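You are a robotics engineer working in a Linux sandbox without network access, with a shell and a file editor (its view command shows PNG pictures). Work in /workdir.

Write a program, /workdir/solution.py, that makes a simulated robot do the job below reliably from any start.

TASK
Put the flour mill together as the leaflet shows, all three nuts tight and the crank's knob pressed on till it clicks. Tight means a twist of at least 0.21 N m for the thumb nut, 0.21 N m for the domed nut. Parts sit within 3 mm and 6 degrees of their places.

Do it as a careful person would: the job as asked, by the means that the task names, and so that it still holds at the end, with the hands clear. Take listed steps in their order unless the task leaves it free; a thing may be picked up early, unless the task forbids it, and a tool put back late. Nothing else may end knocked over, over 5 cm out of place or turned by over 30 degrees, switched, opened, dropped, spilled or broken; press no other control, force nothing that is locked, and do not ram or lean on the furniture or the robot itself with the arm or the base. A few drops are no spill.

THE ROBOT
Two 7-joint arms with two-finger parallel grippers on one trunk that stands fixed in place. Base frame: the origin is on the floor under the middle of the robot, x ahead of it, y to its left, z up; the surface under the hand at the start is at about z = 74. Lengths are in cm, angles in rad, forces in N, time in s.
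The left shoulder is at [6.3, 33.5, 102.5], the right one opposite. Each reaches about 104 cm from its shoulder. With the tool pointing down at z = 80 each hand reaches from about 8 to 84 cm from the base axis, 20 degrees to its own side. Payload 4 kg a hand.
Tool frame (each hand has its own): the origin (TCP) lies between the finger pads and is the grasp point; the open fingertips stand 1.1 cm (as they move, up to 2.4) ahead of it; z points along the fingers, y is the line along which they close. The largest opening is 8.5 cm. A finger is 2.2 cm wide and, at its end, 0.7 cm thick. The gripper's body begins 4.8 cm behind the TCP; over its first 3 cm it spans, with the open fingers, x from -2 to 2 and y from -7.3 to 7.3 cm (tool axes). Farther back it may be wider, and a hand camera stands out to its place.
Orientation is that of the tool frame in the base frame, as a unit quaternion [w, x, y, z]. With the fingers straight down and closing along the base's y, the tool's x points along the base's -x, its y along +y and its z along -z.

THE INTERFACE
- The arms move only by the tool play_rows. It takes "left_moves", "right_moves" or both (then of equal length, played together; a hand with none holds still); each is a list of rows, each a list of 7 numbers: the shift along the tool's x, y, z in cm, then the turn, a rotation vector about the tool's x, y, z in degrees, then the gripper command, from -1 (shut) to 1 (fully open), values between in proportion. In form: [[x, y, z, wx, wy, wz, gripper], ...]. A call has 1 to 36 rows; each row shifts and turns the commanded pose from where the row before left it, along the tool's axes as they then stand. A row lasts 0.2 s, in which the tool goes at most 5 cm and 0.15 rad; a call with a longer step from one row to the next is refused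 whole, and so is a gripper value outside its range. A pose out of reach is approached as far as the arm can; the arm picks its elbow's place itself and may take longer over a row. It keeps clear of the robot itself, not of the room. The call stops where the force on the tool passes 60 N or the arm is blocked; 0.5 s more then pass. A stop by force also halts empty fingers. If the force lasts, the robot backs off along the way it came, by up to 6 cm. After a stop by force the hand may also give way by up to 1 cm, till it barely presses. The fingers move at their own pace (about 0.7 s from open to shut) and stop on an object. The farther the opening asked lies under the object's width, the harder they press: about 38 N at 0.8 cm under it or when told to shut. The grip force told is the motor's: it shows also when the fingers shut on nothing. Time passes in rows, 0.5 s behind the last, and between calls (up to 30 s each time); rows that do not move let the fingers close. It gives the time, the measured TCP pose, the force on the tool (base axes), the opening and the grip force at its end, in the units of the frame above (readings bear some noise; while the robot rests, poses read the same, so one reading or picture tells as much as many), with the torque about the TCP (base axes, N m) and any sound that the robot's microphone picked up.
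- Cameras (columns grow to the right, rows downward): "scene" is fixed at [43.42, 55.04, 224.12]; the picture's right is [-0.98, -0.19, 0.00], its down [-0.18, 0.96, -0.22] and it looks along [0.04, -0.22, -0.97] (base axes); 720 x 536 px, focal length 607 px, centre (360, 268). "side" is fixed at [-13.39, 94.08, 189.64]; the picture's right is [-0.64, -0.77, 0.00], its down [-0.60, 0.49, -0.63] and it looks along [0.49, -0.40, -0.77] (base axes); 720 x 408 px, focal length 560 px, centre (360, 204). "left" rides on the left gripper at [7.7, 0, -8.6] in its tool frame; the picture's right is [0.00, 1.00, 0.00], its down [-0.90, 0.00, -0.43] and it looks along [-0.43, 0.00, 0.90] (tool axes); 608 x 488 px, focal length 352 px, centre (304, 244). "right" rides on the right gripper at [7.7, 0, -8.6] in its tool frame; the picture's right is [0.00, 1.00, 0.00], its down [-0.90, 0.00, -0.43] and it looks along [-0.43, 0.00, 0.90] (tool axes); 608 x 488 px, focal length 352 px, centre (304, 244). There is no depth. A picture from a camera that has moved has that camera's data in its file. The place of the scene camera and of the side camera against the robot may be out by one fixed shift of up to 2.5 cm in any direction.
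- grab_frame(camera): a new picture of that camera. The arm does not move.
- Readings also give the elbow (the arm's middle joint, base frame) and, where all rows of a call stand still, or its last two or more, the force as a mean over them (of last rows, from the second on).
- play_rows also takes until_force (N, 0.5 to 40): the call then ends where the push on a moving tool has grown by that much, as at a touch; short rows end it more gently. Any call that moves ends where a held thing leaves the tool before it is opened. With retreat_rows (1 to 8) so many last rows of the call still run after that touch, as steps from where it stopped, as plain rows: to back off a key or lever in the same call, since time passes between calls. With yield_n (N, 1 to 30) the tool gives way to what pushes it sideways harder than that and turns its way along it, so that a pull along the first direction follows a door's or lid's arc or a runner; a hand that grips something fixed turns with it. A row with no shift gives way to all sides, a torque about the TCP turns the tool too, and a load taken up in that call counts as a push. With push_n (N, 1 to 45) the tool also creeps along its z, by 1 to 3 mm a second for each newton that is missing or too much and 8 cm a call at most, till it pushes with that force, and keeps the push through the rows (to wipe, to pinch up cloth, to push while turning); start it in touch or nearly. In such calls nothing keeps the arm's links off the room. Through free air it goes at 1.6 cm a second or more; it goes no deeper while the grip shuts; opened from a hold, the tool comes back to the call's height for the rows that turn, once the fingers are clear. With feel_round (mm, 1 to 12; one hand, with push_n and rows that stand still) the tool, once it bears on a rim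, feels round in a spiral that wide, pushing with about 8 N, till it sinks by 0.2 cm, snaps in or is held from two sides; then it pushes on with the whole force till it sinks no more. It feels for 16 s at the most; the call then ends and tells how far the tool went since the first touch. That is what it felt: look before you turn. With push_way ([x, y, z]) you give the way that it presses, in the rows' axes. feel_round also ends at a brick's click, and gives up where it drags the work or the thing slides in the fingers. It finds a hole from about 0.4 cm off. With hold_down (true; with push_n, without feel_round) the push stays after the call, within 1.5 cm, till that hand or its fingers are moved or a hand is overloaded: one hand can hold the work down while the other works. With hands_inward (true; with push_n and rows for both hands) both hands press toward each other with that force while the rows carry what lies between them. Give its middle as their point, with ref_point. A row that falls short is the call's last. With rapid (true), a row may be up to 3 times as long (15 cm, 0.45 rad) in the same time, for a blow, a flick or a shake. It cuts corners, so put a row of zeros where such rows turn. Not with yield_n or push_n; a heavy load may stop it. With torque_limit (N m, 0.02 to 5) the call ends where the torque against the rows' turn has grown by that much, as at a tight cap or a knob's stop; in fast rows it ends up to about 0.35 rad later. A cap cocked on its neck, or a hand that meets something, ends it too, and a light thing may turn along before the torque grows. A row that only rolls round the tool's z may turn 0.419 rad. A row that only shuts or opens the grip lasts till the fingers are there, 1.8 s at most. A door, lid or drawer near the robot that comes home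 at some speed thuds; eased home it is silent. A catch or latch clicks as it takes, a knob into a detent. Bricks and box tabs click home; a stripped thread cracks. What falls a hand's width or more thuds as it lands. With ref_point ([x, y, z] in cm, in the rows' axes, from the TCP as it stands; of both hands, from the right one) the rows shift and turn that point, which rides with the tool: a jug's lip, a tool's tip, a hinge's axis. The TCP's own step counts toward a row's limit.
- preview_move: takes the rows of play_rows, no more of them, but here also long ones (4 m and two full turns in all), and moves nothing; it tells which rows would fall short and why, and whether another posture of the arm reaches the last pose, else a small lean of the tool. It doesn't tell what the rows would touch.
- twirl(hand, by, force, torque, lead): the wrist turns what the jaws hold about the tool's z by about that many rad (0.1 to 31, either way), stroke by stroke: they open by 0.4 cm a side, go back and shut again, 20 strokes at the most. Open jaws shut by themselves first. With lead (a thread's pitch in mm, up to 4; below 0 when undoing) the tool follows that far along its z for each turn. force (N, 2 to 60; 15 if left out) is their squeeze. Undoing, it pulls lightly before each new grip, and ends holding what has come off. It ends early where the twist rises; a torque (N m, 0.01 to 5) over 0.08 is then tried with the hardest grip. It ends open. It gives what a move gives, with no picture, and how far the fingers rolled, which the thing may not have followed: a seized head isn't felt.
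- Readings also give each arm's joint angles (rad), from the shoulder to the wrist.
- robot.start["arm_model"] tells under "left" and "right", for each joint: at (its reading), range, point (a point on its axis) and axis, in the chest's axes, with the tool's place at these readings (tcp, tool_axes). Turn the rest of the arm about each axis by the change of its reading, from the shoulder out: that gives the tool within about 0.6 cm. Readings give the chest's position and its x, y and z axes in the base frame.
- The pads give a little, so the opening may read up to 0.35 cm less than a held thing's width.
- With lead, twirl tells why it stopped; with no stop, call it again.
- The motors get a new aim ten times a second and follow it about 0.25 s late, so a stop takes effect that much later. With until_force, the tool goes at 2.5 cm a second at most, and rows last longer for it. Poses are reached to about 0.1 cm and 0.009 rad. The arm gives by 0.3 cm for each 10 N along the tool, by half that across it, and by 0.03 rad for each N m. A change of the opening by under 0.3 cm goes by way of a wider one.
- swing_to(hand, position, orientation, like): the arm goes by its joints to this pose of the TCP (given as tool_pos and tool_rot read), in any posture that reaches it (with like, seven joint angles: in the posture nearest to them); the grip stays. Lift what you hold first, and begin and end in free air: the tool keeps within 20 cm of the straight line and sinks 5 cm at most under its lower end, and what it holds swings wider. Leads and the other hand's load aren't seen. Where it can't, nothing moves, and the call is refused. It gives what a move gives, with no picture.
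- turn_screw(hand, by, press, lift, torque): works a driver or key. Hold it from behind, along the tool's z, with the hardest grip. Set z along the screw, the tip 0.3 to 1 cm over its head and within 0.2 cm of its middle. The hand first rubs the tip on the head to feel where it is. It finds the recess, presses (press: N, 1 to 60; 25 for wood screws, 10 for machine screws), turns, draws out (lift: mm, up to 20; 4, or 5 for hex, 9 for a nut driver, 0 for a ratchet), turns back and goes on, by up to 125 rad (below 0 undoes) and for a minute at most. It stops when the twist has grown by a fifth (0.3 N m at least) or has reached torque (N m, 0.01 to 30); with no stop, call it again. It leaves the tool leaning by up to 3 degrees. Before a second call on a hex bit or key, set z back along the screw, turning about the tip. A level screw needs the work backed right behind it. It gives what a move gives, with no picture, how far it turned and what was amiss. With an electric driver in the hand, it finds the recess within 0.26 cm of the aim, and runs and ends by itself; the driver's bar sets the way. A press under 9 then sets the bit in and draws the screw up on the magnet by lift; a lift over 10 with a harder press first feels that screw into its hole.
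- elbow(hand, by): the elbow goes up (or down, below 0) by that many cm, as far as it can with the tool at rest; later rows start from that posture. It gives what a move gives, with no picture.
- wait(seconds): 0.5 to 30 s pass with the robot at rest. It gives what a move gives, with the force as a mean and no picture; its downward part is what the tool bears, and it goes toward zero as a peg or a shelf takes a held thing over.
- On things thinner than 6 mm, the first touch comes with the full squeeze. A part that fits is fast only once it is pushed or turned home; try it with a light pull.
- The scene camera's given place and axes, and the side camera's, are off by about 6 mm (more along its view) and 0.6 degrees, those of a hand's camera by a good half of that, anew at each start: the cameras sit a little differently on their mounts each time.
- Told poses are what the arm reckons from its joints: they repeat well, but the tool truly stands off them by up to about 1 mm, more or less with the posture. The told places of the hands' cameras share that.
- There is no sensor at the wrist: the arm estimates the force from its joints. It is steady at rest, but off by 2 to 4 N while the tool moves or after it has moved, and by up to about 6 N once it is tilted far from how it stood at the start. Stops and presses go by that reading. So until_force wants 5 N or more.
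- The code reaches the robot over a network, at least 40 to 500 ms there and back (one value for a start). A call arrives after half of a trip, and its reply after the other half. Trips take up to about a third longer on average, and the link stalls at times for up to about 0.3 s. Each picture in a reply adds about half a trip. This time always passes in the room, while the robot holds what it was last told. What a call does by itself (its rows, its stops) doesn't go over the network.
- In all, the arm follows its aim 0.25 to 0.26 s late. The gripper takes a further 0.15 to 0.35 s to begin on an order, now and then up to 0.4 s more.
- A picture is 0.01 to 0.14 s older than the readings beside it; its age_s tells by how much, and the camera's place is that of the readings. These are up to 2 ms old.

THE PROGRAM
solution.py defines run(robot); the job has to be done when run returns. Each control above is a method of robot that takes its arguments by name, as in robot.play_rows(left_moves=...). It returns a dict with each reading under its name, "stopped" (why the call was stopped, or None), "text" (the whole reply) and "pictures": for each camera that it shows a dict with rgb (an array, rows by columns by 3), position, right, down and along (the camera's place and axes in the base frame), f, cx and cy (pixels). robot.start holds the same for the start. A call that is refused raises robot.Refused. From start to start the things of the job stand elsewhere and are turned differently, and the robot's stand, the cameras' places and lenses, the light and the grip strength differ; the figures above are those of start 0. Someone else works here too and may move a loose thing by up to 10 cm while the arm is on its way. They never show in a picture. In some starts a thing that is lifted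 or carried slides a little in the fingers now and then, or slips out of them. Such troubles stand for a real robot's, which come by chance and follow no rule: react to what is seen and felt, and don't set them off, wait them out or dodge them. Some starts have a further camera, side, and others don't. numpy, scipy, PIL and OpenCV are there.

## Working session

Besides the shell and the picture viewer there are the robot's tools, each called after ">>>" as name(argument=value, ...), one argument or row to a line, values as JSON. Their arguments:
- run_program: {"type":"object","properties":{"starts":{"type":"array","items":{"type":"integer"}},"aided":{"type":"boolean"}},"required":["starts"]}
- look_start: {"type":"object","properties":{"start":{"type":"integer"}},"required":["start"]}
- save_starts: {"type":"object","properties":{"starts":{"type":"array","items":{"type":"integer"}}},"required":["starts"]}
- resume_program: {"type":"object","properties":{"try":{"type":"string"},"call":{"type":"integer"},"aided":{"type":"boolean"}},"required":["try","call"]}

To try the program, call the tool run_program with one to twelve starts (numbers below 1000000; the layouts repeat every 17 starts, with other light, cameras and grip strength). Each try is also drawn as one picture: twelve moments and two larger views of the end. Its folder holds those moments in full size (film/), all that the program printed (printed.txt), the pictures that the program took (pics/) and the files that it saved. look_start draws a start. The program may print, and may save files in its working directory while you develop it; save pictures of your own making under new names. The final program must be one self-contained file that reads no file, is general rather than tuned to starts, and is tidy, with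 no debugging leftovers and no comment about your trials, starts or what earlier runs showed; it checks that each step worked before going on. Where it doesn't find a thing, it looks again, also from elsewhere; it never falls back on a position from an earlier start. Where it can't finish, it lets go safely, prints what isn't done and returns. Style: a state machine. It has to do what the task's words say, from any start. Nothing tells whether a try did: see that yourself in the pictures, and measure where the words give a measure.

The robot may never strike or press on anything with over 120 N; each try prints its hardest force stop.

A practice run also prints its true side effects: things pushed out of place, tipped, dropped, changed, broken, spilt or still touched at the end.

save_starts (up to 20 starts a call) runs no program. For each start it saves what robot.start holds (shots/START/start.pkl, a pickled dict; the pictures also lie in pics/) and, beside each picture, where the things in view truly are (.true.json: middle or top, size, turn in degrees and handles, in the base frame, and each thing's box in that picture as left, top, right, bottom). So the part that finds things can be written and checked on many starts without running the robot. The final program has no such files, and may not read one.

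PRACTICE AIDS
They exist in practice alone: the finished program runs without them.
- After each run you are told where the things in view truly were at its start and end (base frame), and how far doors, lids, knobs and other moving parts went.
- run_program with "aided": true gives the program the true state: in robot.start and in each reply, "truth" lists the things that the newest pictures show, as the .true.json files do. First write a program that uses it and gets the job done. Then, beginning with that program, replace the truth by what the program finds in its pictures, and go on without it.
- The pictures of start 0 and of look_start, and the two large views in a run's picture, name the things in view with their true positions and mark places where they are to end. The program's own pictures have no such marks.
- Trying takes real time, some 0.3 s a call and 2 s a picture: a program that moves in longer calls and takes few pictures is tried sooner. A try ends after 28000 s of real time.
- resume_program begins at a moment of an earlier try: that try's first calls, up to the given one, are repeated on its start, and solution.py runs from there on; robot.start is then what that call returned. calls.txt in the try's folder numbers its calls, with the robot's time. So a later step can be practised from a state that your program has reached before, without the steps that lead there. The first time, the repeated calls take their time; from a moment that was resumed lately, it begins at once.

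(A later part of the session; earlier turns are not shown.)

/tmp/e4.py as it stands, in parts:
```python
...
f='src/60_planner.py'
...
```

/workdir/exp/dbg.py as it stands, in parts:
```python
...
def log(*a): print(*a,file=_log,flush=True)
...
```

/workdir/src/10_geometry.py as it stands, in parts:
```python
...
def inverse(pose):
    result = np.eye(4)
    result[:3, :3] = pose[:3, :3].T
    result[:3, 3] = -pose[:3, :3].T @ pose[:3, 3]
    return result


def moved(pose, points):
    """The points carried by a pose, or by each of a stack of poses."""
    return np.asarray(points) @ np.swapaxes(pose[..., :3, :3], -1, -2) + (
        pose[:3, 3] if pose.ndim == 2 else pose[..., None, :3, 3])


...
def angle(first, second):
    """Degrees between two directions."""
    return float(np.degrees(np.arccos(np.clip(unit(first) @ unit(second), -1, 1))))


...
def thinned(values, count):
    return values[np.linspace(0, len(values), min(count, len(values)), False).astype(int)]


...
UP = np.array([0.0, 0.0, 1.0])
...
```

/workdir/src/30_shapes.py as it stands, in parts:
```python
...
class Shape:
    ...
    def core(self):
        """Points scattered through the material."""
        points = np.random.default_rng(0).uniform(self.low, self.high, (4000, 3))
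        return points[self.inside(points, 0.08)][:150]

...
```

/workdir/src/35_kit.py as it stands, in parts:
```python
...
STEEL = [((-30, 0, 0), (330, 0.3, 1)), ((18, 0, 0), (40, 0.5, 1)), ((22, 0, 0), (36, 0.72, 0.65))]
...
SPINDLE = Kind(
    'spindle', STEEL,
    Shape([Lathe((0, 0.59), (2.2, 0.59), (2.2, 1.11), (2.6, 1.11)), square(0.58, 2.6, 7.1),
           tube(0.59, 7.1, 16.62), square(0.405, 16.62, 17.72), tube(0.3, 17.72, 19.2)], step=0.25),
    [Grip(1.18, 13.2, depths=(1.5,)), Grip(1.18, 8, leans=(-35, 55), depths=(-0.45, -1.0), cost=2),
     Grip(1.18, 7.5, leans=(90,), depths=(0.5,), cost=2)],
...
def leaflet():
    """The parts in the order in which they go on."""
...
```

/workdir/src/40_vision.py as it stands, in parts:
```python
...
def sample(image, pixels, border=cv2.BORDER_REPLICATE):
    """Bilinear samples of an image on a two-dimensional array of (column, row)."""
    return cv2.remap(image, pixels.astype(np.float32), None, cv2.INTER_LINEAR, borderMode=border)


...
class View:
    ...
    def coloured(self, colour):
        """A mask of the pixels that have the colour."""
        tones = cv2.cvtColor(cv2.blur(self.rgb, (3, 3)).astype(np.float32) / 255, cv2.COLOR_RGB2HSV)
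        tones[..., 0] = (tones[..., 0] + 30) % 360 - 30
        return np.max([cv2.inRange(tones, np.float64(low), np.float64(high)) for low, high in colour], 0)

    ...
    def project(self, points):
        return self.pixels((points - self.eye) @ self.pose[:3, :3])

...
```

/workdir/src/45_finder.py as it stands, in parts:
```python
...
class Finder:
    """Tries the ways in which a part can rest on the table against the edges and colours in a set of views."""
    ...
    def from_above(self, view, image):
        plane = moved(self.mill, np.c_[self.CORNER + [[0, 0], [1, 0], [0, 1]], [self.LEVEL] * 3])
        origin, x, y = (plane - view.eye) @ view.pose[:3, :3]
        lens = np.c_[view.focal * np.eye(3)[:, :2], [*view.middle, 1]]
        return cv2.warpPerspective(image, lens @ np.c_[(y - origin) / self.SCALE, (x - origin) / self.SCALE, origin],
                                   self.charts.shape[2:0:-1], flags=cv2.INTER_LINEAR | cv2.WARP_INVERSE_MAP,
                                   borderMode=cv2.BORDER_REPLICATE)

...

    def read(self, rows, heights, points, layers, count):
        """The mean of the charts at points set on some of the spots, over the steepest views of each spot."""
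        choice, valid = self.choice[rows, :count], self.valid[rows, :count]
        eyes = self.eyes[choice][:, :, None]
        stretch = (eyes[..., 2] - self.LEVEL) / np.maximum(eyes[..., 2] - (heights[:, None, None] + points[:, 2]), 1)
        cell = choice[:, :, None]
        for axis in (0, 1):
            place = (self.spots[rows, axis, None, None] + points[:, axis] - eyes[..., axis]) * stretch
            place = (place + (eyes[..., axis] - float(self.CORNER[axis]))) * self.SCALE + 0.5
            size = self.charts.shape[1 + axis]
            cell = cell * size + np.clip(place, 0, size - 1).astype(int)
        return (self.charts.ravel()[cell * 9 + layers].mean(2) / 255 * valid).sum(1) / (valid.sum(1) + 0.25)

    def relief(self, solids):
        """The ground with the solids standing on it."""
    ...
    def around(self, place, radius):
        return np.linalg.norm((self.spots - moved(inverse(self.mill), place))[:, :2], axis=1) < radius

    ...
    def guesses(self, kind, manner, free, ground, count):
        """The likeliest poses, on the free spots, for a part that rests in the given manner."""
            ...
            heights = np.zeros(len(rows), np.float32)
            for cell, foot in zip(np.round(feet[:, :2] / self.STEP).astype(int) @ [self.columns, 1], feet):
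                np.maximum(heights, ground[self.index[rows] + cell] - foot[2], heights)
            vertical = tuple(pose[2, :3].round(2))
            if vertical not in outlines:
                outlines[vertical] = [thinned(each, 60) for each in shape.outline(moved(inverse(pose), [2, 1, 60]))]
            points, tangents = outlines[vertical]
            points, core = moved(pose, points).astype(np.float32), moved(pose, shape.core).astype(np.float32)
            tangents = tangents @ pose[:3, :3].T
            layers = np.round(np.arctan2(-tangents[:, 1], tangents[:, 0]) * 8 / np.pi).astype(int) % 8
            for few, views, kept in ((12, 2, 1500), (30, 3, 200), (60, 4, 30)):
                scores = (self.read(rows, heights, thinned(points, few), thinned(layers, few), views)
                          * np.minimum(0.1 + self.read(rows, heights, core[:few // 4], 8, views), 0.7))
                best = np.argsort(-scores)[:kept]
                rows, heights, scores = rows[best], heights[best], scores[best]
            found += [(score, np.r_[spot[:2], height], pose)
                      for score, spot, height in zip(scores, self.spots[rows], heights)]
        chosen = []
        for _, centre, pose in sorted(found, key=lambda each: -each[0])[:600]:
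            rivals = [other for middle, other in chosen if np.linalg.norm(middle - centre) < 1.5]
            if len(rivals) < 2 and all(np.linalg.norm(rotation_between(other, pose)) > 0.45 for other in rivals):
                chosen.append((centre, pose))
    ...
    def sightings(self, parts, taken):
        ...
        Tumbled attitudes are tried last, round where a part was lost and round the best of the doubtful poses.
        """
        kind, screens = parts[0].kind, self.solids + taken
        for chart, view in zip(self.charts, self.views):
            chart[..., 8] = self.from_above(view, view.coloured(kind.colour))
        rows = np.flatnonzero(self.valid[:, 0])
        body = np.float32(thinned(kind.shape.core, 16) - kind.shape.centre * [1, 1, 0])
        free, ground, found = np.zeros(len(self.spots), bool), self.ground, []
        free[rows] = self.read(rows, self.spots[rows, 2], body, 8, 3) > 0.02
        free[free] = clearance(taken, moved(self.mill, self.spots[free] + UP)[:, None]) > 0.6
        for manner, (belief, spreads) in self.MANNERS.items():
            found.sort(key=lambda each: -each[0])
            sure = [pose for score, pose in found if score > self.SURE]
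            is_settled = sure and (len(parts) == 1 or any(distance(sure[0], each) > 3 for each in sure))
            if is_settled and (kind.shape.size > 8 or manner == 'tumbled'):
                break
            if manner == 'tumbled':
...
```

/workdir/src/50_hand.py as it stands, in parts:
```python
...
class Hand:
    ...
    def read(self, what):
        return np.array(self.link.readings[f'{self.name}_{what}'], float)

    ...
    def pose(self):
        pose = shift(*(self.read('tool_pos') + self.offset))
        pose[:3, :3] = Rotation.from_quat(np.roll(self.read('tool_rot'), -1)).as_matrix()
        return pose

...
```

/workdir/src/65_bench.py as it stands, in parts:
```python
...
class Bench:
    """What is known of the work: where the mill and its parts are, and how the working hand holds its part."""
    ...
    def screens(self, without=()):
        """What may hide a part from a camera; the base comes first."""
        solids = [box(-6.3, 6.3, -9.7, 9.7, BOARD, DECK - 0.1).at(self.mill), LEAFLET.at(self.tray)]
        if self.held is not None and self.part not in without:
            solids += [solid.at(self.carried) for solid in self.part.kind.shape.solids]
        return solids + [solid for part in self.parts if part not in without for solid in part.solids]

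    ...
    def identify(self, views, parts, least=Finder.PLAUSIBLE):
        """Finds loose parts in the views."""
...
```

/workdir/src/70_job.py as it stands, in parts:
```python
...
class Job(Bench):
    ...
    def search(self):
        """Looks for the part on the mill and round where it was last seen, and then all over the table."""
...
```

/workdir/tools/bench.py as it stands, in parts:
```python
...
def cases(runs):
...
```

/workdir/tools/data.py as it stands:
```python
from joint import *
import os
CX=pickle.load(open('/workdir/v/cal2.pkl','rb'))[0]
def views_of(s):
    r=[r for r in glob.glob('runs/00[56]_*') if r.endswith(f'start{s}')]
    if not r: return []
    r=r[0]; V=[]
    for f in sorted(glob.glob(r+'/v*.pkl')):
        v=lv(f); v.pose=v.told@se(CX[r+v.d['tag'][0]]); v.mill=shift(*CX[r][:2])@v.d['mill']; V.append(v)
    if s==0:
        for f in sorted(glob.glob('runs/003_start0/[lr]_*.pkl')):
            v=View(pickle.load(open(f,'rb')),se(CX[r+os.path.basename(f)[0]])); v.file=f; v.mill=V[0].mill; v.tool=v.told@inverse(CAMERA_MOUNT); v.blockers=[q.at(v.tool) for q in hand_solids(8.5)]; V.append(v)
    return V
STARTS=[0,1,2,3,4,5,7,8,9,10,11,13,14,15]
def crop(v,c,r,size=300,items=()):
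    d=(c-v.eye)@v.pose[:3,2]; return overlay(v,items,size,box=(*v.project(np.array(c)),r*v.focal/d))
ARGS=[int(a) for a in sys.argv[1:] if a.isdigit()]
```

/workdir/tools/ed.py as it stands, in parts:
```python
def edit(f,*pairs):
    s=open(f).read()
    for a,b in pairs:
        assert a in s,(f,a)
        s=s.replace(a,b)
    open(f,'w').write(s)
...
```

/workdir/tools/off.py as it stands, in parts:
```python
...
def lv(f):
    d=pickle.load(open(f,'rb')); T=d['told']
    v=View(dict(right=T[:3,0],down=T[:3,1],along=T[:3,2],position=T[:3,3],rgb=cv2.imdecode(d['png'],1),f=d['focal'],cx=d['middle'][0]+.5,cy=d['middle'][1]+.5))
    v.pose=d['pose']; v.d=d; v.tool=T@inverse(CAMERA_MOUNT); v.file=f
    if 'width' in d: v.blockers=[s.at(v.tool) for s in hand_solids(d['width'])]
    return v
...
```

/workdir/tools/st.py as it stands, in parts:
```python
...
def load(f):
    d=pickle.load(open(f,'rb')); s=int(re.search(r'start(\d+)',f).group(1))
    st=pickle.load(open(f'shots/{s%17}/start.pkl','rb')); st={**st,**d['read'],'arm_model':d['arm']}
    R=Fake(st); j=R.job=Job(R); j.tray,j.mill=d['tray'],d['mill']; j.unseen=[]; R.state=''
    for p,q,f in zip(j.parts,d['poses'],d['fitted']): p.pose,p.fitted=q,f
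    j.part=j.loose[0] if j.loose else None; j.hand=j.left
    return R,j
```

```bash
cd /workdir && ls exp && ls runs | cut -c1-3 | uniq -c | tr '\n' ' '
```

```text
base.py
dbg.py
drop.py
e1.py
e2.py
e3.py
e4.py
e9.py
present.py
tq.py
tw.py
      1 002       1 003       1 004       2 005      12 006       3 007       3 008       1 009       5 010       6 011      12 012      10 013      10 014      10 015       1 016      10 017       1 018       1 019       1 020      10 021 
```

```bash
cd /workdir && cat exp/drop.py && grep -h -E "^ *(CASE|DROP|RESULT)" runs/013_*/log.txt | cut -c1-130 | head -60; grep -c RESULT runs/013_*/log.txt; ls runs/013_start*/v001.pkl | wc -l
```

```text
# ======== practice harness: let each part fall once, then see whether it is found and righted
import traceback
_R=dict(rng=None,todo=None,cur=None,dropped=False,lost=0)
def _choose(self):
    if _R['todo'] is None:
        _R['rng']=np.random.default_rng(int(abs(self.link.robot.start['left_tool_pos'][0])*1000+abs(self.mill[1,3])*1000))
        _R['todo']=list(_R['rng'].permutation([0,1,2,3,4,5,6,7,8,9,11,12,13,14,15,15,16,17]))
    if _R['cur'] is None or self.setbacks>5:
        if _R['cur'] is not None: log('RESULT GAVEUP',_R['cur'].kind.name)
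        if not _R['todo'] or self.link.readings['time_s']>2100: _R['end']=True; return State.FINISH
        _R.update(cur=self.parts[_R['todo'].pop()],dropped=False,lost=0); self.setbacks=self.effort=0; log('CASE',_R['cur'].kind.name)
    self.part=_R['cur']
    return State.SEARCH if self.part.pose is None else State.APPROACH
Job.choose=_choose
Bench.loose=property(lambda self:([_R['cur']] if _R['cur'] else [])+[p for p in self.parts if p is not _R['cur']])
_pick=Job.pick
def _pk(self):
    if _R['dropped'] and self.part is _R['cur'] and self.move.target is None:
        log('RESULT READY',self.part.kind.name,'setbacks',self.setbacks,_m(self.part.centre),round(angle(self.part.pose[:3,2],UP)),'v',_D['n']); _R['cur']=None; self.draw_back()
        return State.CHOOSE
    return _pick(self)
Job.pick=_pk
def _carry(self):
    rng,hand=_R['rng'],self.hand; _D['state']='carry'
    for _ in range(12):
        here=moved(inverse(self.mill),hand.pose[:3,3]); u=rng.uniform(0,.7)
        p=moved(self.mill,[here[0]*(1-u),here[1]*(1-u),here[2]+rng.uniform(1,14)])
        T=placed(turn('z',rng.uniform(-40,40))@hand.pose@turn(rng.choice(['x','y']),rng.choice([0,0,-45,45,70])),p)
        b=np.vstack([hand_balls(hand.width),hand.load])
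        if clearance(self.obstacles(hand),moved(T,b[:,:3]),b[:,3])<2: continue
        try: hand.travel(T,self.obstacles(hand)); break
        except Setback:
            if not self.holds(): break
    _R['dropped']=True; log('DROP',self.part.kind.name,_m(self.carried[:3,3]),round(angle(self.carried[:3,2],UP))); hand.grip(min(hand.width+2,8.5))
    raise Setback('let fall on purpose')
Job.carry=_carry
_search=Job.search
def _se(self):
    try: return _search(self)
    except Setback:
        self.setbacks+=9; raise
Job.search=_se
_finish=Job.finish
def _fi(self):
    if _R.get('end') or _R['cur'] is None: return _finish(self)
    self.setbacks=6; self.effort=0
    if self.held is not None: self.let_go()
    return State.CHOOSE
Job.finish=_fi
print=lambda *a,**k: __import__('builtins').print(*a,**k) if 'file' in k else None
CASE pillar
DROP pillar [  6.45 -18.66  99.05] 70
RESULT GAVEUP pillar
CASE stone case
DROP stone case [-13.22  27.82  87.82] 0
RESULT READY stone case setbacks 1 [-13.26  27.91  77.9 ] 0 v 70
CASE hopper
DROP hopper [-13.22  17.54  91.52] 0
RESULT READY hopper setbacks 1 [-15.12  16.03  78.7 ] 0 v 80
CASE upper millstone
DROP upper millstone [-1.4  18.04 88.13] 45
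RESULT GAVEUP upper millstone
CASE bearing
DROP bearing [ -4.7  -10.73  86.28] 45
RESULT READY bearing setbacks 3 [-14.99  -6.02  76.4 ] 0 v 125
CASE thumb nut
DROP thumb nut [-9.52  1.38 95.19] 0
RESULT READY thumb nut setbacks 5 [-14.94   1.94  75.91] 0 v 175
CASE lower millstone
DROP lower millstone [ 1.19 34.   88.47] 1
RESULT READY lower millstone setbacks 1 [ 1.25 34.03 76.1 ] 0 v 182
CASE feed worm
DROP feed worm [-10.39  37.24  95.42] 45
RESULT GAVEUP feed worm
CASE thumb nut
DROP thumb nut [ 6.17 -3.37 86.81] 0
RESULT READY thumb nut setbacks 1 [ 6.22 -3.56 82.91] 0 v 26
CASE crank
DROP crank [-14.02  -5.2   94.68] 0
RESULT READY crank setbacks 1 [-14.6   -2.56  76.95] 0 v 40
CASE drawer
DROP drawer [ 1.06 16.73 94.23] 45
RESULT READY drawer setbacks 1 [-14.99  -0.14  76.95] 0 v 53
CASE knob
DROP knob [  7.65 -25.26  85.89] 0
RESULT READY knob setbacks 1 [-4.13 15.04 77.35] 0 v 67
CASE lower millstone
DROP lower millstone [-5.08 14.02 93.49] 0
RESULT READY lower millstone setbacks 2 [-11.33  11.34  76.1 ] 0 v 79
CASE feed worm
DROP feed worm [-19.51  25.69  91.01] 0
RESULT READY feed worm setbacks 1 [-19.51  25.71  76.7 ] 0 v 86
CASE bearing
DROP bearing [  0.8  -30.89  91.35] 0
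RESULT READY bearing setbacks 1 [ -4.07 -15.94  76.4 ] 0 v 96
CASE thumb nut
DROP thumb nut [-11.75 -14.28  95.21] 47
RESULT READY thumb nut setbacks 1 [-12.78 -13.59  75.91] 0 v 103
CASE drawer
DROP drawer [ 1.56 21.37 87.03] 70
RESULT READY drawer setbacks 1 [-5.64 31.55 76.95] 0 v 120
CASE domed nut
DROP domed nut [-15.44  -1.32  88.52] 45
RESULT READY domed nut setbacks 2 [-19.35  -1.79  76.41] 0 v 135
CASE pillar
DROP pillar [ 10.11 -31.02  91.54] 70
RESULT READY pillar setbacks 1 [-15.12   3.82  81.1 ] 0 v 145
CASE crank
DROP crank [ 3.38 19.91 95.82] 45
RESULT READY crank setbacks 1 [ 6.3  17.52 76.95] 0 v 152
runs/013_start10/log.txt:8
runs/013_start13/log.txt:18
runs/013_start18/log.txt:11
runs/013_start21/log.txt:7
runs/013_start22/log.txt:13
runs/013_start28/log.txt:14
runs/013_start31/log.txt:6
runs/013_start32/log.txt:9
runs/013_start6/log.txt:8
runs/013_start9/log.txt:12
10
```

```bash
cd /workdir && cat tools/find3.py; echo ------; cat tools/find4.py; echo -----; cat tools/find2.py; grep -h -E "^ *(DROP|RESULT)" runs/013_*/log.txt | grep -E "spindle|pillar|bridge" | cut -c1-100
```

```text
from data import *
A={s:pickle.load(open(f'v/find{s}.pkl','rb')) for s in STARTS}
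for n in dict.fromkeys(r['kind'] for r in A[0]):
    if n in('dn','kn'): continue
    t='';f=''
    for s in STARTS:
        for q in truth(s):
            if q['name']==n:
                g=[r['sup'] for r in A[s] if r['kind']==n and np.linalg.norm(r['c']-q['centre'])<.6 and abs(r['tilt']-q['tilt'])<10]; t+=f" {100*max(g,default=0):.0f}"+('t' if q['tilt']>3 else '')
        g=max([r for r in A[s] if r['kind']==n and r['d']>4],key=lambda r:r['sup'],default=dict(sup=0)); f+=f" {100*g['sup']:.0f}"
    print(n,t,'\n      false',f)
show([label(r['im'],f"{s} {r['sup']:.2f} {r['tilt']:.0f}") for n in('dn','kn') for s in STARTS for r in sorted([r for r in A[s] if r['kind']==n],key=lambda r:-r['sup'])[:3]],12)
------
from data import *
A={s:pickle.load(open(f'v/find{s}.pkl','rb')) for s in STARTS}; ims=[]
for s in STARTS:
    for q in truth(s):
        n=q['name']; R=[r for r in A[s] if r['kind']==n]
        if not R: continue
        g=[r['sup'] for r in R if np.linalg.norm(r['c']-q['centre'])<.6 and abs(r['tilt']-q['tilt'])<10]
        if max(g,default=0)<.52:
            r=max(R,key=lambda r:r['sup']+(np.linalg.norm(r['c']-q['centre'])<3)); print(s,n,q['tilt'],round(r['tilt']),(r['c']-q['centre']).round(2),round(r['sup'],2),r['odd'],r['rank'])
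            c=np.array(q['centre']); v=min([v for v in views_of(s) if v.shows(c[None])[0]],key=lambda v:angle(v.eye-c,UP))
            ims+=[label(r['im'],f'{s} {n}'),crop(v,c,max(q['size'])*.8,150)]
show(ims,10)
-----
# finder test on the survey views of a run dir:  find2.py RUN STARTS
import sys; sys.path.insert(0,'/workdir/tools')
from off import *
import time,resource,types,os
def survey_of(d):
    V=[]
    for f in sorted(glob.glob(d+'/v*.pkl')):
        v=lv(f)
        if not v.d['tag'].endswith('survey'): break
        V.append(v)
    b=Bench.__new__(Bench); b.parts=leaflet(); b.held=b.part=None; b.unseen=[]
    b.hands=[types.SimpleNamespace(),types.SimpleNamespace()]
    b.tray=b.mill=V[-1].d['mill']
    views=[[v for v in V if v.d['tag'][0]==h] for h in 'lr']
    b.calibrate(views)
    return b,views[0]+views[1]
def report(b,s):
    T=truth(s); o=''
    for p in b.parts:
        if p.pose is None: o+=f' [{p.kind.name} MISSING]'; continue
        c=p.centre; tilt=angle(p.pose[:3,2],UP)
        t=min([t for t in T if p.kind.name in t['name']],key=lambda t:np.linalg.norm(t['centre']-c),default=None)
        if t and (np.linalg.norm(t['centre']-c)>.35 or abs(tilt-t['tilt'])>4): o+=f" [{p.kind.name} {(c-t['centre']).round(1)} {tilt:.0f}/{t['tilt']}]"
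        if not t: o+=f' {p.kind.name}({tilt:.0f})'
    return o
if __name__=='__main__':
  for s in map(int,sys.argv[2:]):
    d=glob.glob(f'/workdir/runs/{sys.argv[1]}_start{s}')[0]
    b,V=survey_of(d); t0=time.time(); b.identify(V,b.parts)
    print(s,f'{time.time()-t0:.0f}s',resource.getrusage(0).ru_maxrss//1024,'MB',report(b,s),flush=True)
DROP pillar [  6.45 -18.66  99.05] 70
RESULT GAVEUP pillar
DROP pillar [ 10.11 -31.02  91.54] 70
RESULT READY pillar setbacks 1 [-15.12   3.82  81.1 ] 0 v 145
DROP bridge bar [ -7.62 -11.71  93.25] 0
RESULT READY bridge bar setbacks 1 [ -3.93 -21.96  75.7 ] 0 v 175
DROP spindle [ -2.41 -18.39  99.68] 45
RESULT READY spindle setbacks 2 [-19.55  25.67  84.8 ] 0 v 254
DROP pillar [  2.66 -30.78  93.28] 0
RESULT READY pillar setbacks 1 [-14.9   -0.05  81.1 ] 0 v 29
DROP spindle [  2.16 -13.49  93.69] 0
RESULT READY spindle setbacks 1 [  2.16 -13.49  84.8 ] 0 v 103
DROP bridge bar [ -8.21 -18.94  93.55] 45
RESULT GAVEUP bridge bar
DROP spindle [  1.99 -13.09  92.38] 0
RESULT GAVEUP spindle
DROP pillar [ -0.64 -21.36  98.39] 45
RESULT READY pillar setbacks 1 [-14.93  17.94  81.1 ] 0 v 150
DROP pillar [  1.01 -11.79  86.74] 0
RESULT READY pillar setbacks 3 [  1.03 -11.84  81.1 ] 0 v 34
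DROP spindle [  2.31 -14.19  86.48] 0
RESULT READY spindle setbacks 2 [-18.36  28.4   84.8 ] 0 v 168
DROP bridge bar [-12.05 -23.59  94.25] 0
RESULT READY bridge bar setbacks 1 [-12.21 -22.73  75.7 ] 0 v 175
DROP spindle [  1.87 -12.09  84.56] 0
RESULT READY spindle setbacks 1 [  1.82 -12.13  84.8 ] 0 v 26
DROP spindle [ 12.9  -11.13  88.77] 45
RESULT READY spindle setbacks 3 [-18.61  25.14  85.07] 9 v 85
DROP bridge bar [ -8.22 -19.6   89.07] 45
RESULT READY bridge bar setbacks 1 [ -7.09 -20.97  75.7 ] 0 v 230
DROP pillar [  2.26 -26.87  94.05] 0
RESULT READY pillar setbacks 1 [  2.38 -26.77  81.1 ] 0 v 62
DROP bridge bar [ -6.97 -16.1   86.5 ] 0
RESULT READY bridge bar setbacks 1 [ -7.41 -15.8   75.7 ] 0 v 101
DROP spindle [ 12.65 -25.22 102.9 ] 70
RESULT GAVEUP spindle
DROP spindle [  9.85 -22.9   98.17] 70
RESULT READY spindle setbacks 1 [ 11.68 -21.51  76.16] 82 v 37
DROP bridge bar [-6.89 -8.8  92.85] 0
RESULT READY bridge bar setbacks 1 [-16.83 -13.63  76.56] 30 v 171
DROP pillar [-7.78 22.84 91.14] 0
RESULT READY pillar setbacks 1 [-7.77 22.62 81.1 ] 0 v 178
```

```bash
cd /workdir && export OMP_NUM_THREADS=1 OPENBLAS_NUM_THREADS=1 && cat > tools/dc.py <<'E'
# drop cases of aided run 013: list -> /tmp/cases.pkl
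from off import *
C=[]
for r in sorted(glob.glob('runs/013_*')):
    L=open(r+'/log.txt').read().split('\n'); call=0
    for i,l in enumerate(L):
        m=re.match(r'  #(\d+)',l); call=int(m[1]) if m else call
        m=re.match(r'DROP (.*) \[(.*)\] (\d+)',l)
        if not m: continue
        name,at=m[1],np.array(m[2].split(),float); sets=[[]]; started=False
        for k in L[i+1:]:
            if k.startswith('SEARCH'): started=True
            elif started and re.match('[A-Z!]',k): break
            if started:
                q=re.match(r'  look v(\d+)',k)
                if q: sets[-1].append(int(q[1]))
                elif re.match(r'    (seen|likeness)',k) and sets[-1]: sets.append([])
        sets=[s for s in sets if s]
        if not sets: continue
        sf=max((f for f in glob.glob(r+'/s[0-9]*.pkl') if int(f[-8:-4])<=call))
        d=pickle.load(open(sf,'rb')); T={}
        for n in sum(sets,[]):
            for t in pickle.load(open(f'{r}/v{n:03d}.pkl','rb'))['truth'] or []:
                if name in t['name']: T[tuple(np.round(t['centre'],0))]=t
        old=[(j,moved(q,p.kind.shape.centre)) for j,(p,q) in enumerate(zip(leaflet(),d['poses'])) if p.kind.name==name and q is not None]
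        res=next((k for k in L[i:] if k.startswith('RESULT')),'')
        C.append(dict(r=r,name=name,at=at,sets=sets,sf=sf,T=list(T.values()),old=old,res=res))
pickle.dump(C,open('/tmp/cases.pkl','wb'))
for i,c in enumerate(C):
    d=pickle.load(open(c['sf'],'rb'))
    if c['name'] in('spindle','pillar','bridge bar') or 'GAVE' in c['res']:
        print(i,c['r'][-7:],c['name'],[len(s) for s in c['sets']],c['at'].round(0),[(moved(inverse(d['mill']),t['centre']).round(1).tolist(),t['tilt']) for t in c['T']],c['res'][7:13])
print(len(C))
E
python tools/dc.py
```

```text
0 start10 pillar [4] [  6. -19.  99.] [([2.8, -24.5, 81.1], 0), ([3.7, -12.0, 76.1], 90)] GAVEUP
3 start10 upper millstone [4, 19] [-1. 18. 88.] [([3.4, 17.1, 77.6], 146)] GAVEUP
7 start10 feed worm [4, 19] [-10.  37.  95.] [([-14.1, 85.0, 1.2], 90)] GAVEUP
18 start13 pillar [4] [ 10. -31.  92.] [([13.3, -31.0, 74.9], 90), ([2.7, -31.3, 81.1], 0)] READY 
21 start13 bridge bar [4] [ -8. -12.  93.] [([-11.3, -8.0, 76.6], 165)] READY 
24 start13 stone case [4, 19] [-10.  20.  88.] [([-11.9, 20.0, 81.2], 80)] GAVEUP
25 start13 spindle [4] [ -2. -18. 100.] [([24.3, -10.7, 74.9], 92)] READY 
26 start18 pillar [4] [  3. -31.  93.] [([2.6, -24.7, 81.1], 0), ([8.6, -22.7, 75.8], 98)] READY 
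33 start18 spindle [4] [  2. -13.  94.] [([2.2, -13.5, 84.8], 0)] READY 
35 start18 hopper [4] [-8.  9. 89.] [([-9.5, 12.9, 78.8], 70)] GAVEUP
38 start21 bush [4] [ 12. -16. 115.] [([20.3, -7.8, 75.3], 90)] GAVEUP
39 start21 bridge bar [4] [ -8. -19.  94.] [([-7.9, -16.1, 77.0], 90)] GAVEUP
44 start22 spindle [4] [  2. -13.  92.] [([2.1, -13.1, 84.8], 0), ([12.0, -10.3, 76.2], 91)] GAVEUP
50 start22 pillar [4] [ -1. -21.  98.] [([2.9, -15.8, 78.3], 90), ([2.8, -31.3, 81.1], 0)] READY 
54 start22 crank [4] [-18. -10.  86.] [([-17.7, -13.1, 76.1], 90)] GAVEUP
55 start28 pillar [4] [  1. -12.  87.] [([2.7, -24.5, 81.1], 0), ([1.0, -11.8, 81.1], 0)] READY 
59 start28 crank [4] [ -6. -11.  92.] [([-6.5, -12.7, 76.3], 90)] GAVEUP
63 start28 spindle [4] [  2. -14.  86.] [([2.3, -14.1, 84.8], 0), ([1.4, -9.9, 83.7], 30)] READY 
64 start28 bridge bar [4] [-12. -24.  94.] [([-12.1, -22.9, 76.4], 5)] READY 
67 start31 spindle [4] [  2. -12.  85.] [([1.8, -12.2, 84.8], 0)] READY 
68 start31 hopper [4] [-10.  21.  98.] [([-8.7, 13.7, 78.8], 70)] GAVEUP
69 start31 drawer [4, 19] [ 0. 13. 95.] [([-10.0, 10.1, 77.7], 17), ([-11.8, 46.0, 76.5], 14)] GAVEUP
73 start32 spindle [4] [ 13. -11.  89.] [([-1.9, -12.3, 76.0], 92)] READY 
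74 start32 bush [4] [-4. 12. 94.] [([-5.6, 13.1, 76.5], 90)] GAVEUP
81 start32 bridge bar [4] [ -8. -20.  89.] [([-7.1, -20.9, 76.3], 4)] READY 
84 _start6 pillar [4] [  2. -27.  94.] [([2.7, -24.6, 81.1], 0), ([2.3, -27.0, 81.1], 0)] READY 
87 _start6 bridge bar [4] [ -7. -16.  86.] [([-7.4, -15.9, 75.7], 0)] READY 
88 _start6 crank [4] [-14.   3.  95.] [([-13.7, 5.3, 76.3], 90)] GAVEUP
89 _start6 spindle [4] [ 13. -25. 103.] [([2.4, -11.6, 75.8], 90)] GAVEUP
91 _start9 spindle [4] [ 10. -23.  98.] [([11.6, -21.4, 76.2], 81)] READY 
95 _start9 bridge bar [4] [-7. -9. 93.] [([-16.9, -13.5, 76.6], 148)] READY 
96 _start9 pillar [4] [-8. 23. 91.] [([-12.1, 38.2, 81.1], 0), ([-7.9, 22.7, 81.1], 0)] READY 
100
```

```bash
cd /workdir && export OMP_NUM_THREADS=1 OPENBLAS_NUM_THREADS=1 && cat > tools/db.py <<'E'
# finder benchmark on drop cases: db.py NAMEREGEX|indices
from off import *
import time,types
C=pickle.load(open('/tmp/cases.pkl','rb'))
r='runs/021_start2574'; d=pickle.load(open(r+'/s0204.pkl','rb'))
for sets in ([list(range(58,62))],[list(range(62,81))]):
    C.append(dict(r=r,name='spindle',at=np.array([1.7,1.9,88]),sets=sets,sf=r+'/s0204.pkl',T=[dict(centre=moved(d['mill'],[3.2,-9.8,83.7]),tilt=30,name='spindle')],old=[(3,moved(d['poses'][3],SPINDLE.shape.centre))],res='',fixed=True))
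LAST={}
_s=Finder.sightings
def s2(self,parts,taken): LAST['r']=_s(self,parts,taken); return LAST['r']
Finder.sightings=s2
def setup(c):
    d=pickle.load(open(c['sf'],'rb')); b=Bench.__new__(Bench); b.parts=leaflet(); b.held=None; b.unseen=[]; b.tray,b.mill=d['tray'],d['mill']
    for p,q,f in zip(b.parts,d['poses'],d['fitted']): p.pose,p.fitted=q,f
    V=[lv(f"{c['r']}/v{n:03d}.pkl") for n in next(s for s in c['sets'] if len(s)>3 or s is c['sets'][-1])]
    T=c['T'] if c.get('fixed') else next((x for x in ([t for t in v.d['truth'] or [] if c['name'] in t['name']] for v in V[::-1]) if len(x)>=len(c['old'])),c['T'])
    j,o=max(c['old'],key=lambda x:min([np.linalg.norm(x[1]-t['centre']) for t in T]+[99]))
    others=[x[1] for x in c['old'] if x[0]!=j]; T=[t for t in T if all(np.linalg.norm(t['centre']-x)>1 for x in others)]
    p=b.part=b.parts[j]; p.pose=None; p.last_seen=moved(b.mill,c['at']); p.last_rest=o
    return b,p,V,T
if __name__=='__main__':
  for i,c in enumerate(C):
    if not any(str(i)==a or not a.isdigit() and re.search(a,c['name']) for a in sys.argv[1:]): continue
    b,p,V,T=setup(c); t0=time.time(); LAST['r']=[]; b.identify(V,[p]); k=p.kind
    def err(q): return min([np.linalg.norm(moved(q,k.shape.centre)-t['centre'])+(min(abs(angle(q[:3,2],UP)-x) for x in ([t['tilt'],180-t['tilt']] if k.reversible else [t['tilt']]))>12)*2 for t in T]+[99])
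    g=max([s for s,q in LAST['r'] if err(q)<.7],default=0); f=max([s for s,q in LAST['r'] if err(q)>=.7],default=0)
    print(i,c['name'],[(moved(inverse(b.mill),t['centre']).round(0).tolist(),t['tilt']) for t in T],'->','none' if p.pose is None else 'OK' if err(p.pose)<.7 else f'WRONG {moved(inverse(b.mill),p.centre).round(0)} {angle(p.pose[:3,2],UP):.0f}',f'true {g:.2f} false {f:.2f} {time.time()-t0:.0f}s',flush=True)
E
time python tools/db.py 'spindle|pillar|bridge'
```

```text
0 pillar [([4.0, -12.0, 76.0], 90)] -> OK true 0.71 false 0.26 3s
18 pillar [([13.0, -31.0, 75.0], 90)] -> OK true 0.70 false 0.20 2s
21 bridge bar [([-11.0, -8.0, 77.0], 165)] -> OK true 0.66 false 0.46 52s
25 spindle [([24.0, -11.0, 75.0], 92)] -> OK true 0.54 false 0.26 34s
26 pillar [([9.0, -23.0, 76.0], 98)] -> OK true 0.62 false 0.69 11s
33 spindle [([2.0, -13.0, 85.0], 0)] -> OK true 0.69 false 0.23 3s
39 bridge bar [([-8.0, -16.0, 77.0], 90)] -> OK true 0.59 false 0.20 10s
44 spindle [([12.0, -10.0, 76.0], 91)] -> WRONG [  2. -13.  85.] 0 true 0.00 false 0.47 34s
50 pillar [([3.0, -16.0, 78.0], 90)] -> OK true 0.59 false 0.44 12s
55 pillar [([1.0, -12.0, 81.0], 0)] -> OK true 0.81 false 0.26 1s
63 spindle [([1.0, -10.0, 84.0], 30)] -> WRONG [  2. -14.  85.] 0 true 0.00 false 0.45 35s
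64 bridge bar [([-12.0, -23.0, 76.0], 5)] -> WRONG [-12. -23.  76.] 0 true 0.57 false 0.23 2s
67 spindle [([2.0, -12.0, 85.0], 0)] -> OK true 0.67 false 0.30 2s
73 spindle [([-2.0, -12.0, 76.0], 92)] -> OK true 0.34 false 0.26 34s
81 bridge bar [([-7.0, -21.0, 76.0], 4)] -> OK true 0.60 false 0.23 2s
84 pillar [([2.0, -27.0, 81.0], 0)] -> OK true 0.85 false 0.20 1s
87 bridge bar [([-7.0, -16.0, 76.0], 0)] -> OK true 0.81 false 0.30 2s
89 spindle [([2.0, -12.0, 76.0], 90)] -> OK true 0.34 false 0.24 34s
91 spindle [([12.0, -21.0, 76.0], 81)] -> OK true 0.44 false 0.29 35s
95 bridge bar [([-17.0, -13.0, 77.0], 148)] -> OK true 0.64 false 0.21 52s
96 pillar [([-8.0, 23.0, 81.0], 0)] -> OK true 0.83 false 0.21 1s
100 spindle [([3.0, -10.0, 84.0], 30)] -> none true 0.00 false 0.25 32s
101 spindle [([3.0, -10.0, 84.0], 30)] -> none true 0.00 false 0.17 43s
real	7m18.755s
user	7m17.275s
sys	0m2.286s
```

```bash
cd /workdir && export OMP_NUM_THREADS=1 OPENBLAS_NUM_THREADS=1 && cat tools/ed.py && python - <<'E'
exec(open('tools/ed.py').read())
edit('src/45_finder.py',
('''    def read(self, rows, heights, points, layers, count):
        """The mean of the charts at points set on some of the spots, over the steepest views of each spot."""
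        choice, valid = self.choice[rows, :count], self.valid[rows, :count]
        eyes = self.eyes[choice][:, :, None]
        stretch = (eyes[..., 2] - self.LEVEL) / np.maximum(eyes[..., 2] - (heights[:, None, None] + points[:, 2]), 1)
        cell = choice[:, :, None]
        for axis in (0, 1):
            place = (self.spots[rows, axis, None, None] + points[:, axis] - eyes[..., axis]) * stretch
            place = (place + (eyes[..., axis] - float(self.CORNER[axis]))) * self.SCALE + 0.5
            size = self.charts.shape[1 + axis]
            cell = cell * size + np.clip(place, 0, size - 1).astype(int)
        return (self.charts.ravel()[cell * 9 + layers].mean(2) / 255 * valid).sum(1) / (valid.sum(1) + 0.25)
''','''    def read(self, rows, heights, count, points, tangents=None):
        """The mean colour, or edge along tangents, at points set on some spots, over the steepest views of each."""
        choice, valid = self.choice[rows, :count], self.valid[rows, :count]
        eyes = self.eyes[choice][:, :, None]
        depths = np.maximum(eyes[..., 2] - (heights[:, None, None] + points[:, 2]), 1)
        slants = [(self.spots[rows, axis, None, None] + points[:, axis] - eyes[..., axis]) / depths for axis in (0, 1)]
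        cell, layers = choice[:, :, None], 8
        for axis, size in enumerate(self.charts.shape[1:3]):
            place = slants[axis] * (eyes[..., 2] - self.LEVEL) + (eyes[..., axis] - float(self.CORNER[axis]))
            cell = cell * size + np.clip(place * self.SCALE + 0.5, 0, size - 1).astype(int)
        if tangents is not None:
            x, y = (tangents[:, axis] + slants[axis] * tangents[:, 2] for axis in (0, 1))
            layers = np.round(np.arctan2(-y, x) * (8 / np.pi)).astype(int) % 8
        return (self.charts.ravel()[cell * 9 + layers].mean(2) / 255 * valid).sum(1) / (valid.sum(1) + 0.25)
'''),
('''            tangents = tangents @ pose[:3, :3].T
            layers = np.round(np.arctan2(-tangents[:, 1], tangents[:, 0]) * 8 / np.pi).astype(int) % 8
''','''            tangents = np.float32(tangents @ pose[:3, :3].T)
'''),
('''                scores = (self.read(rows, heights, thinned(points, few), thinned(layers, few), views)
                          * np.minimum(0.1 + self.read(rows, heights, core[:few // 4], 8, views), 0.7))
''','''                scores = (self.read(rows, heights, views, thinned(points, few), thinned(tangents, few))
                          * np.minimum(0.1 + self.read(rows, heights, views, core[:few // 4]), 0.7))
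'''),
("self.read(rows, self.spots[rows, 2], body, 8, 3)","self.read(rows, self.spots[rows, 2], 3, body)"))
E
cat > tools/sp3.py <<'E'
from db import *
for i in (100,):
    b,p,V,T=setup(C[i]); k=p.kind; P=pickle.load(open('/tmp/sp.pkl','rb'))
    for v in V:
        tones = cv2.cvtColor(cv2.blur(v.rgb, (3, 3)).astype(np.float32) / 255, cv2.COLOR_RGB2HSV)
        pts=moved(P,k.shape.core); s=sample(tones,v.project(pts)[None])[0]
        print(np.percentile(s,[10,50,90],axis=0).T.round(2).tolist(),sample(v.coloured(STEEL),v.project(pts)[None]).mean()/255)
    taken=[s for q in b.parts if q is not p for s in q.solids]
    F=Finder(V,b.tray,b.screens(b.parts))
    for col in (STEEL,STEEL+[((22,0,0),(40,.72,1))]):
        for chart, view in zip(F.charts, F.views): chart[..., 8] = F.from_above(view, view.coloured(col))
        t=time.time(); G=F.guesses(k,'tumbled',F.around(p.last_seen,15),F.relief(taken),300); c=moved(P,k.shape.centre)
        print(round(time.time()-t),len(G),[j for j,g in enumerate(G) if np.linalg.norm(moved(g,k.shape.centre)-c)<1.5 and angle(g[:3,2],P[:3,2])<12])
        print([(moved(inverse(b.mill)@g,k.shape.centre).round(0).tolist(),round(angle(g[:3,2],UP))) for g in G[:8]])
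E
python tools/sp3.py
```

```text
def edit(f,*pairs):
    s=open(f).read()
    for a,b in pairs:
        assert a in s,(f,a)
        s=s.replace(a,b)
    open(f,'w').write(s)
def between(f,a,b,new):
    s=open(f).read(); i=s.index(a); j=s.index(b,i+1) if b else len(s)
    open(f,'w').write(s[:i]+new+s[j:])
[[28.19, 31.61, 33.23], [0.38, 0.52, 0.6], [0.66, 0.73, 0.78]] 0.4169673202614379
[[28.1, 32.07, 34.53], [0.29, 0.5, 0.59], [0.62, 0.74, 0.77]] 0.6797385620915033
[[25.81, 31.22, 33.07], [0.38, 0.54, 0.61], [0.62, 0.69, 0.77]] 0.5155555555555555
[[25.63, 31.7, 34.12], [0.37, 0.55, 0.62], [0.6, 0.72, 0.78]] 0.6013333333333334
29 89 [5]
[([-7.0, -0.0, 82.0], 120), ([-7.0, -5.0, 83.0], 40), ([-7.0, -2.0, 82.0], 110), ([-7.0, -1.0, 85.0], 130), ([-8.0, -4.0, 80.0], 120), ([3.0, -9.0, 84.0], 30), ([-8.0, -3.0, 81.0], 60), ([-7.0, 1.0, 81.0], 120)]
26 93 [19]
[([-7.0, -3.0, 82.0], 110), ([-7.0, -5.0, 83.0], 40), ([-7.0, -0.0, 82.0], 120), ([-8.0, -3.0, 79.0], 90), ([-7.0, -1.0, 85.0], 130), ([-7.0, -1.0, 83.0], 90), ([7.0, 3.0, 76.0], 90), ([7.0, 8.0, 82.0], 50)]
```

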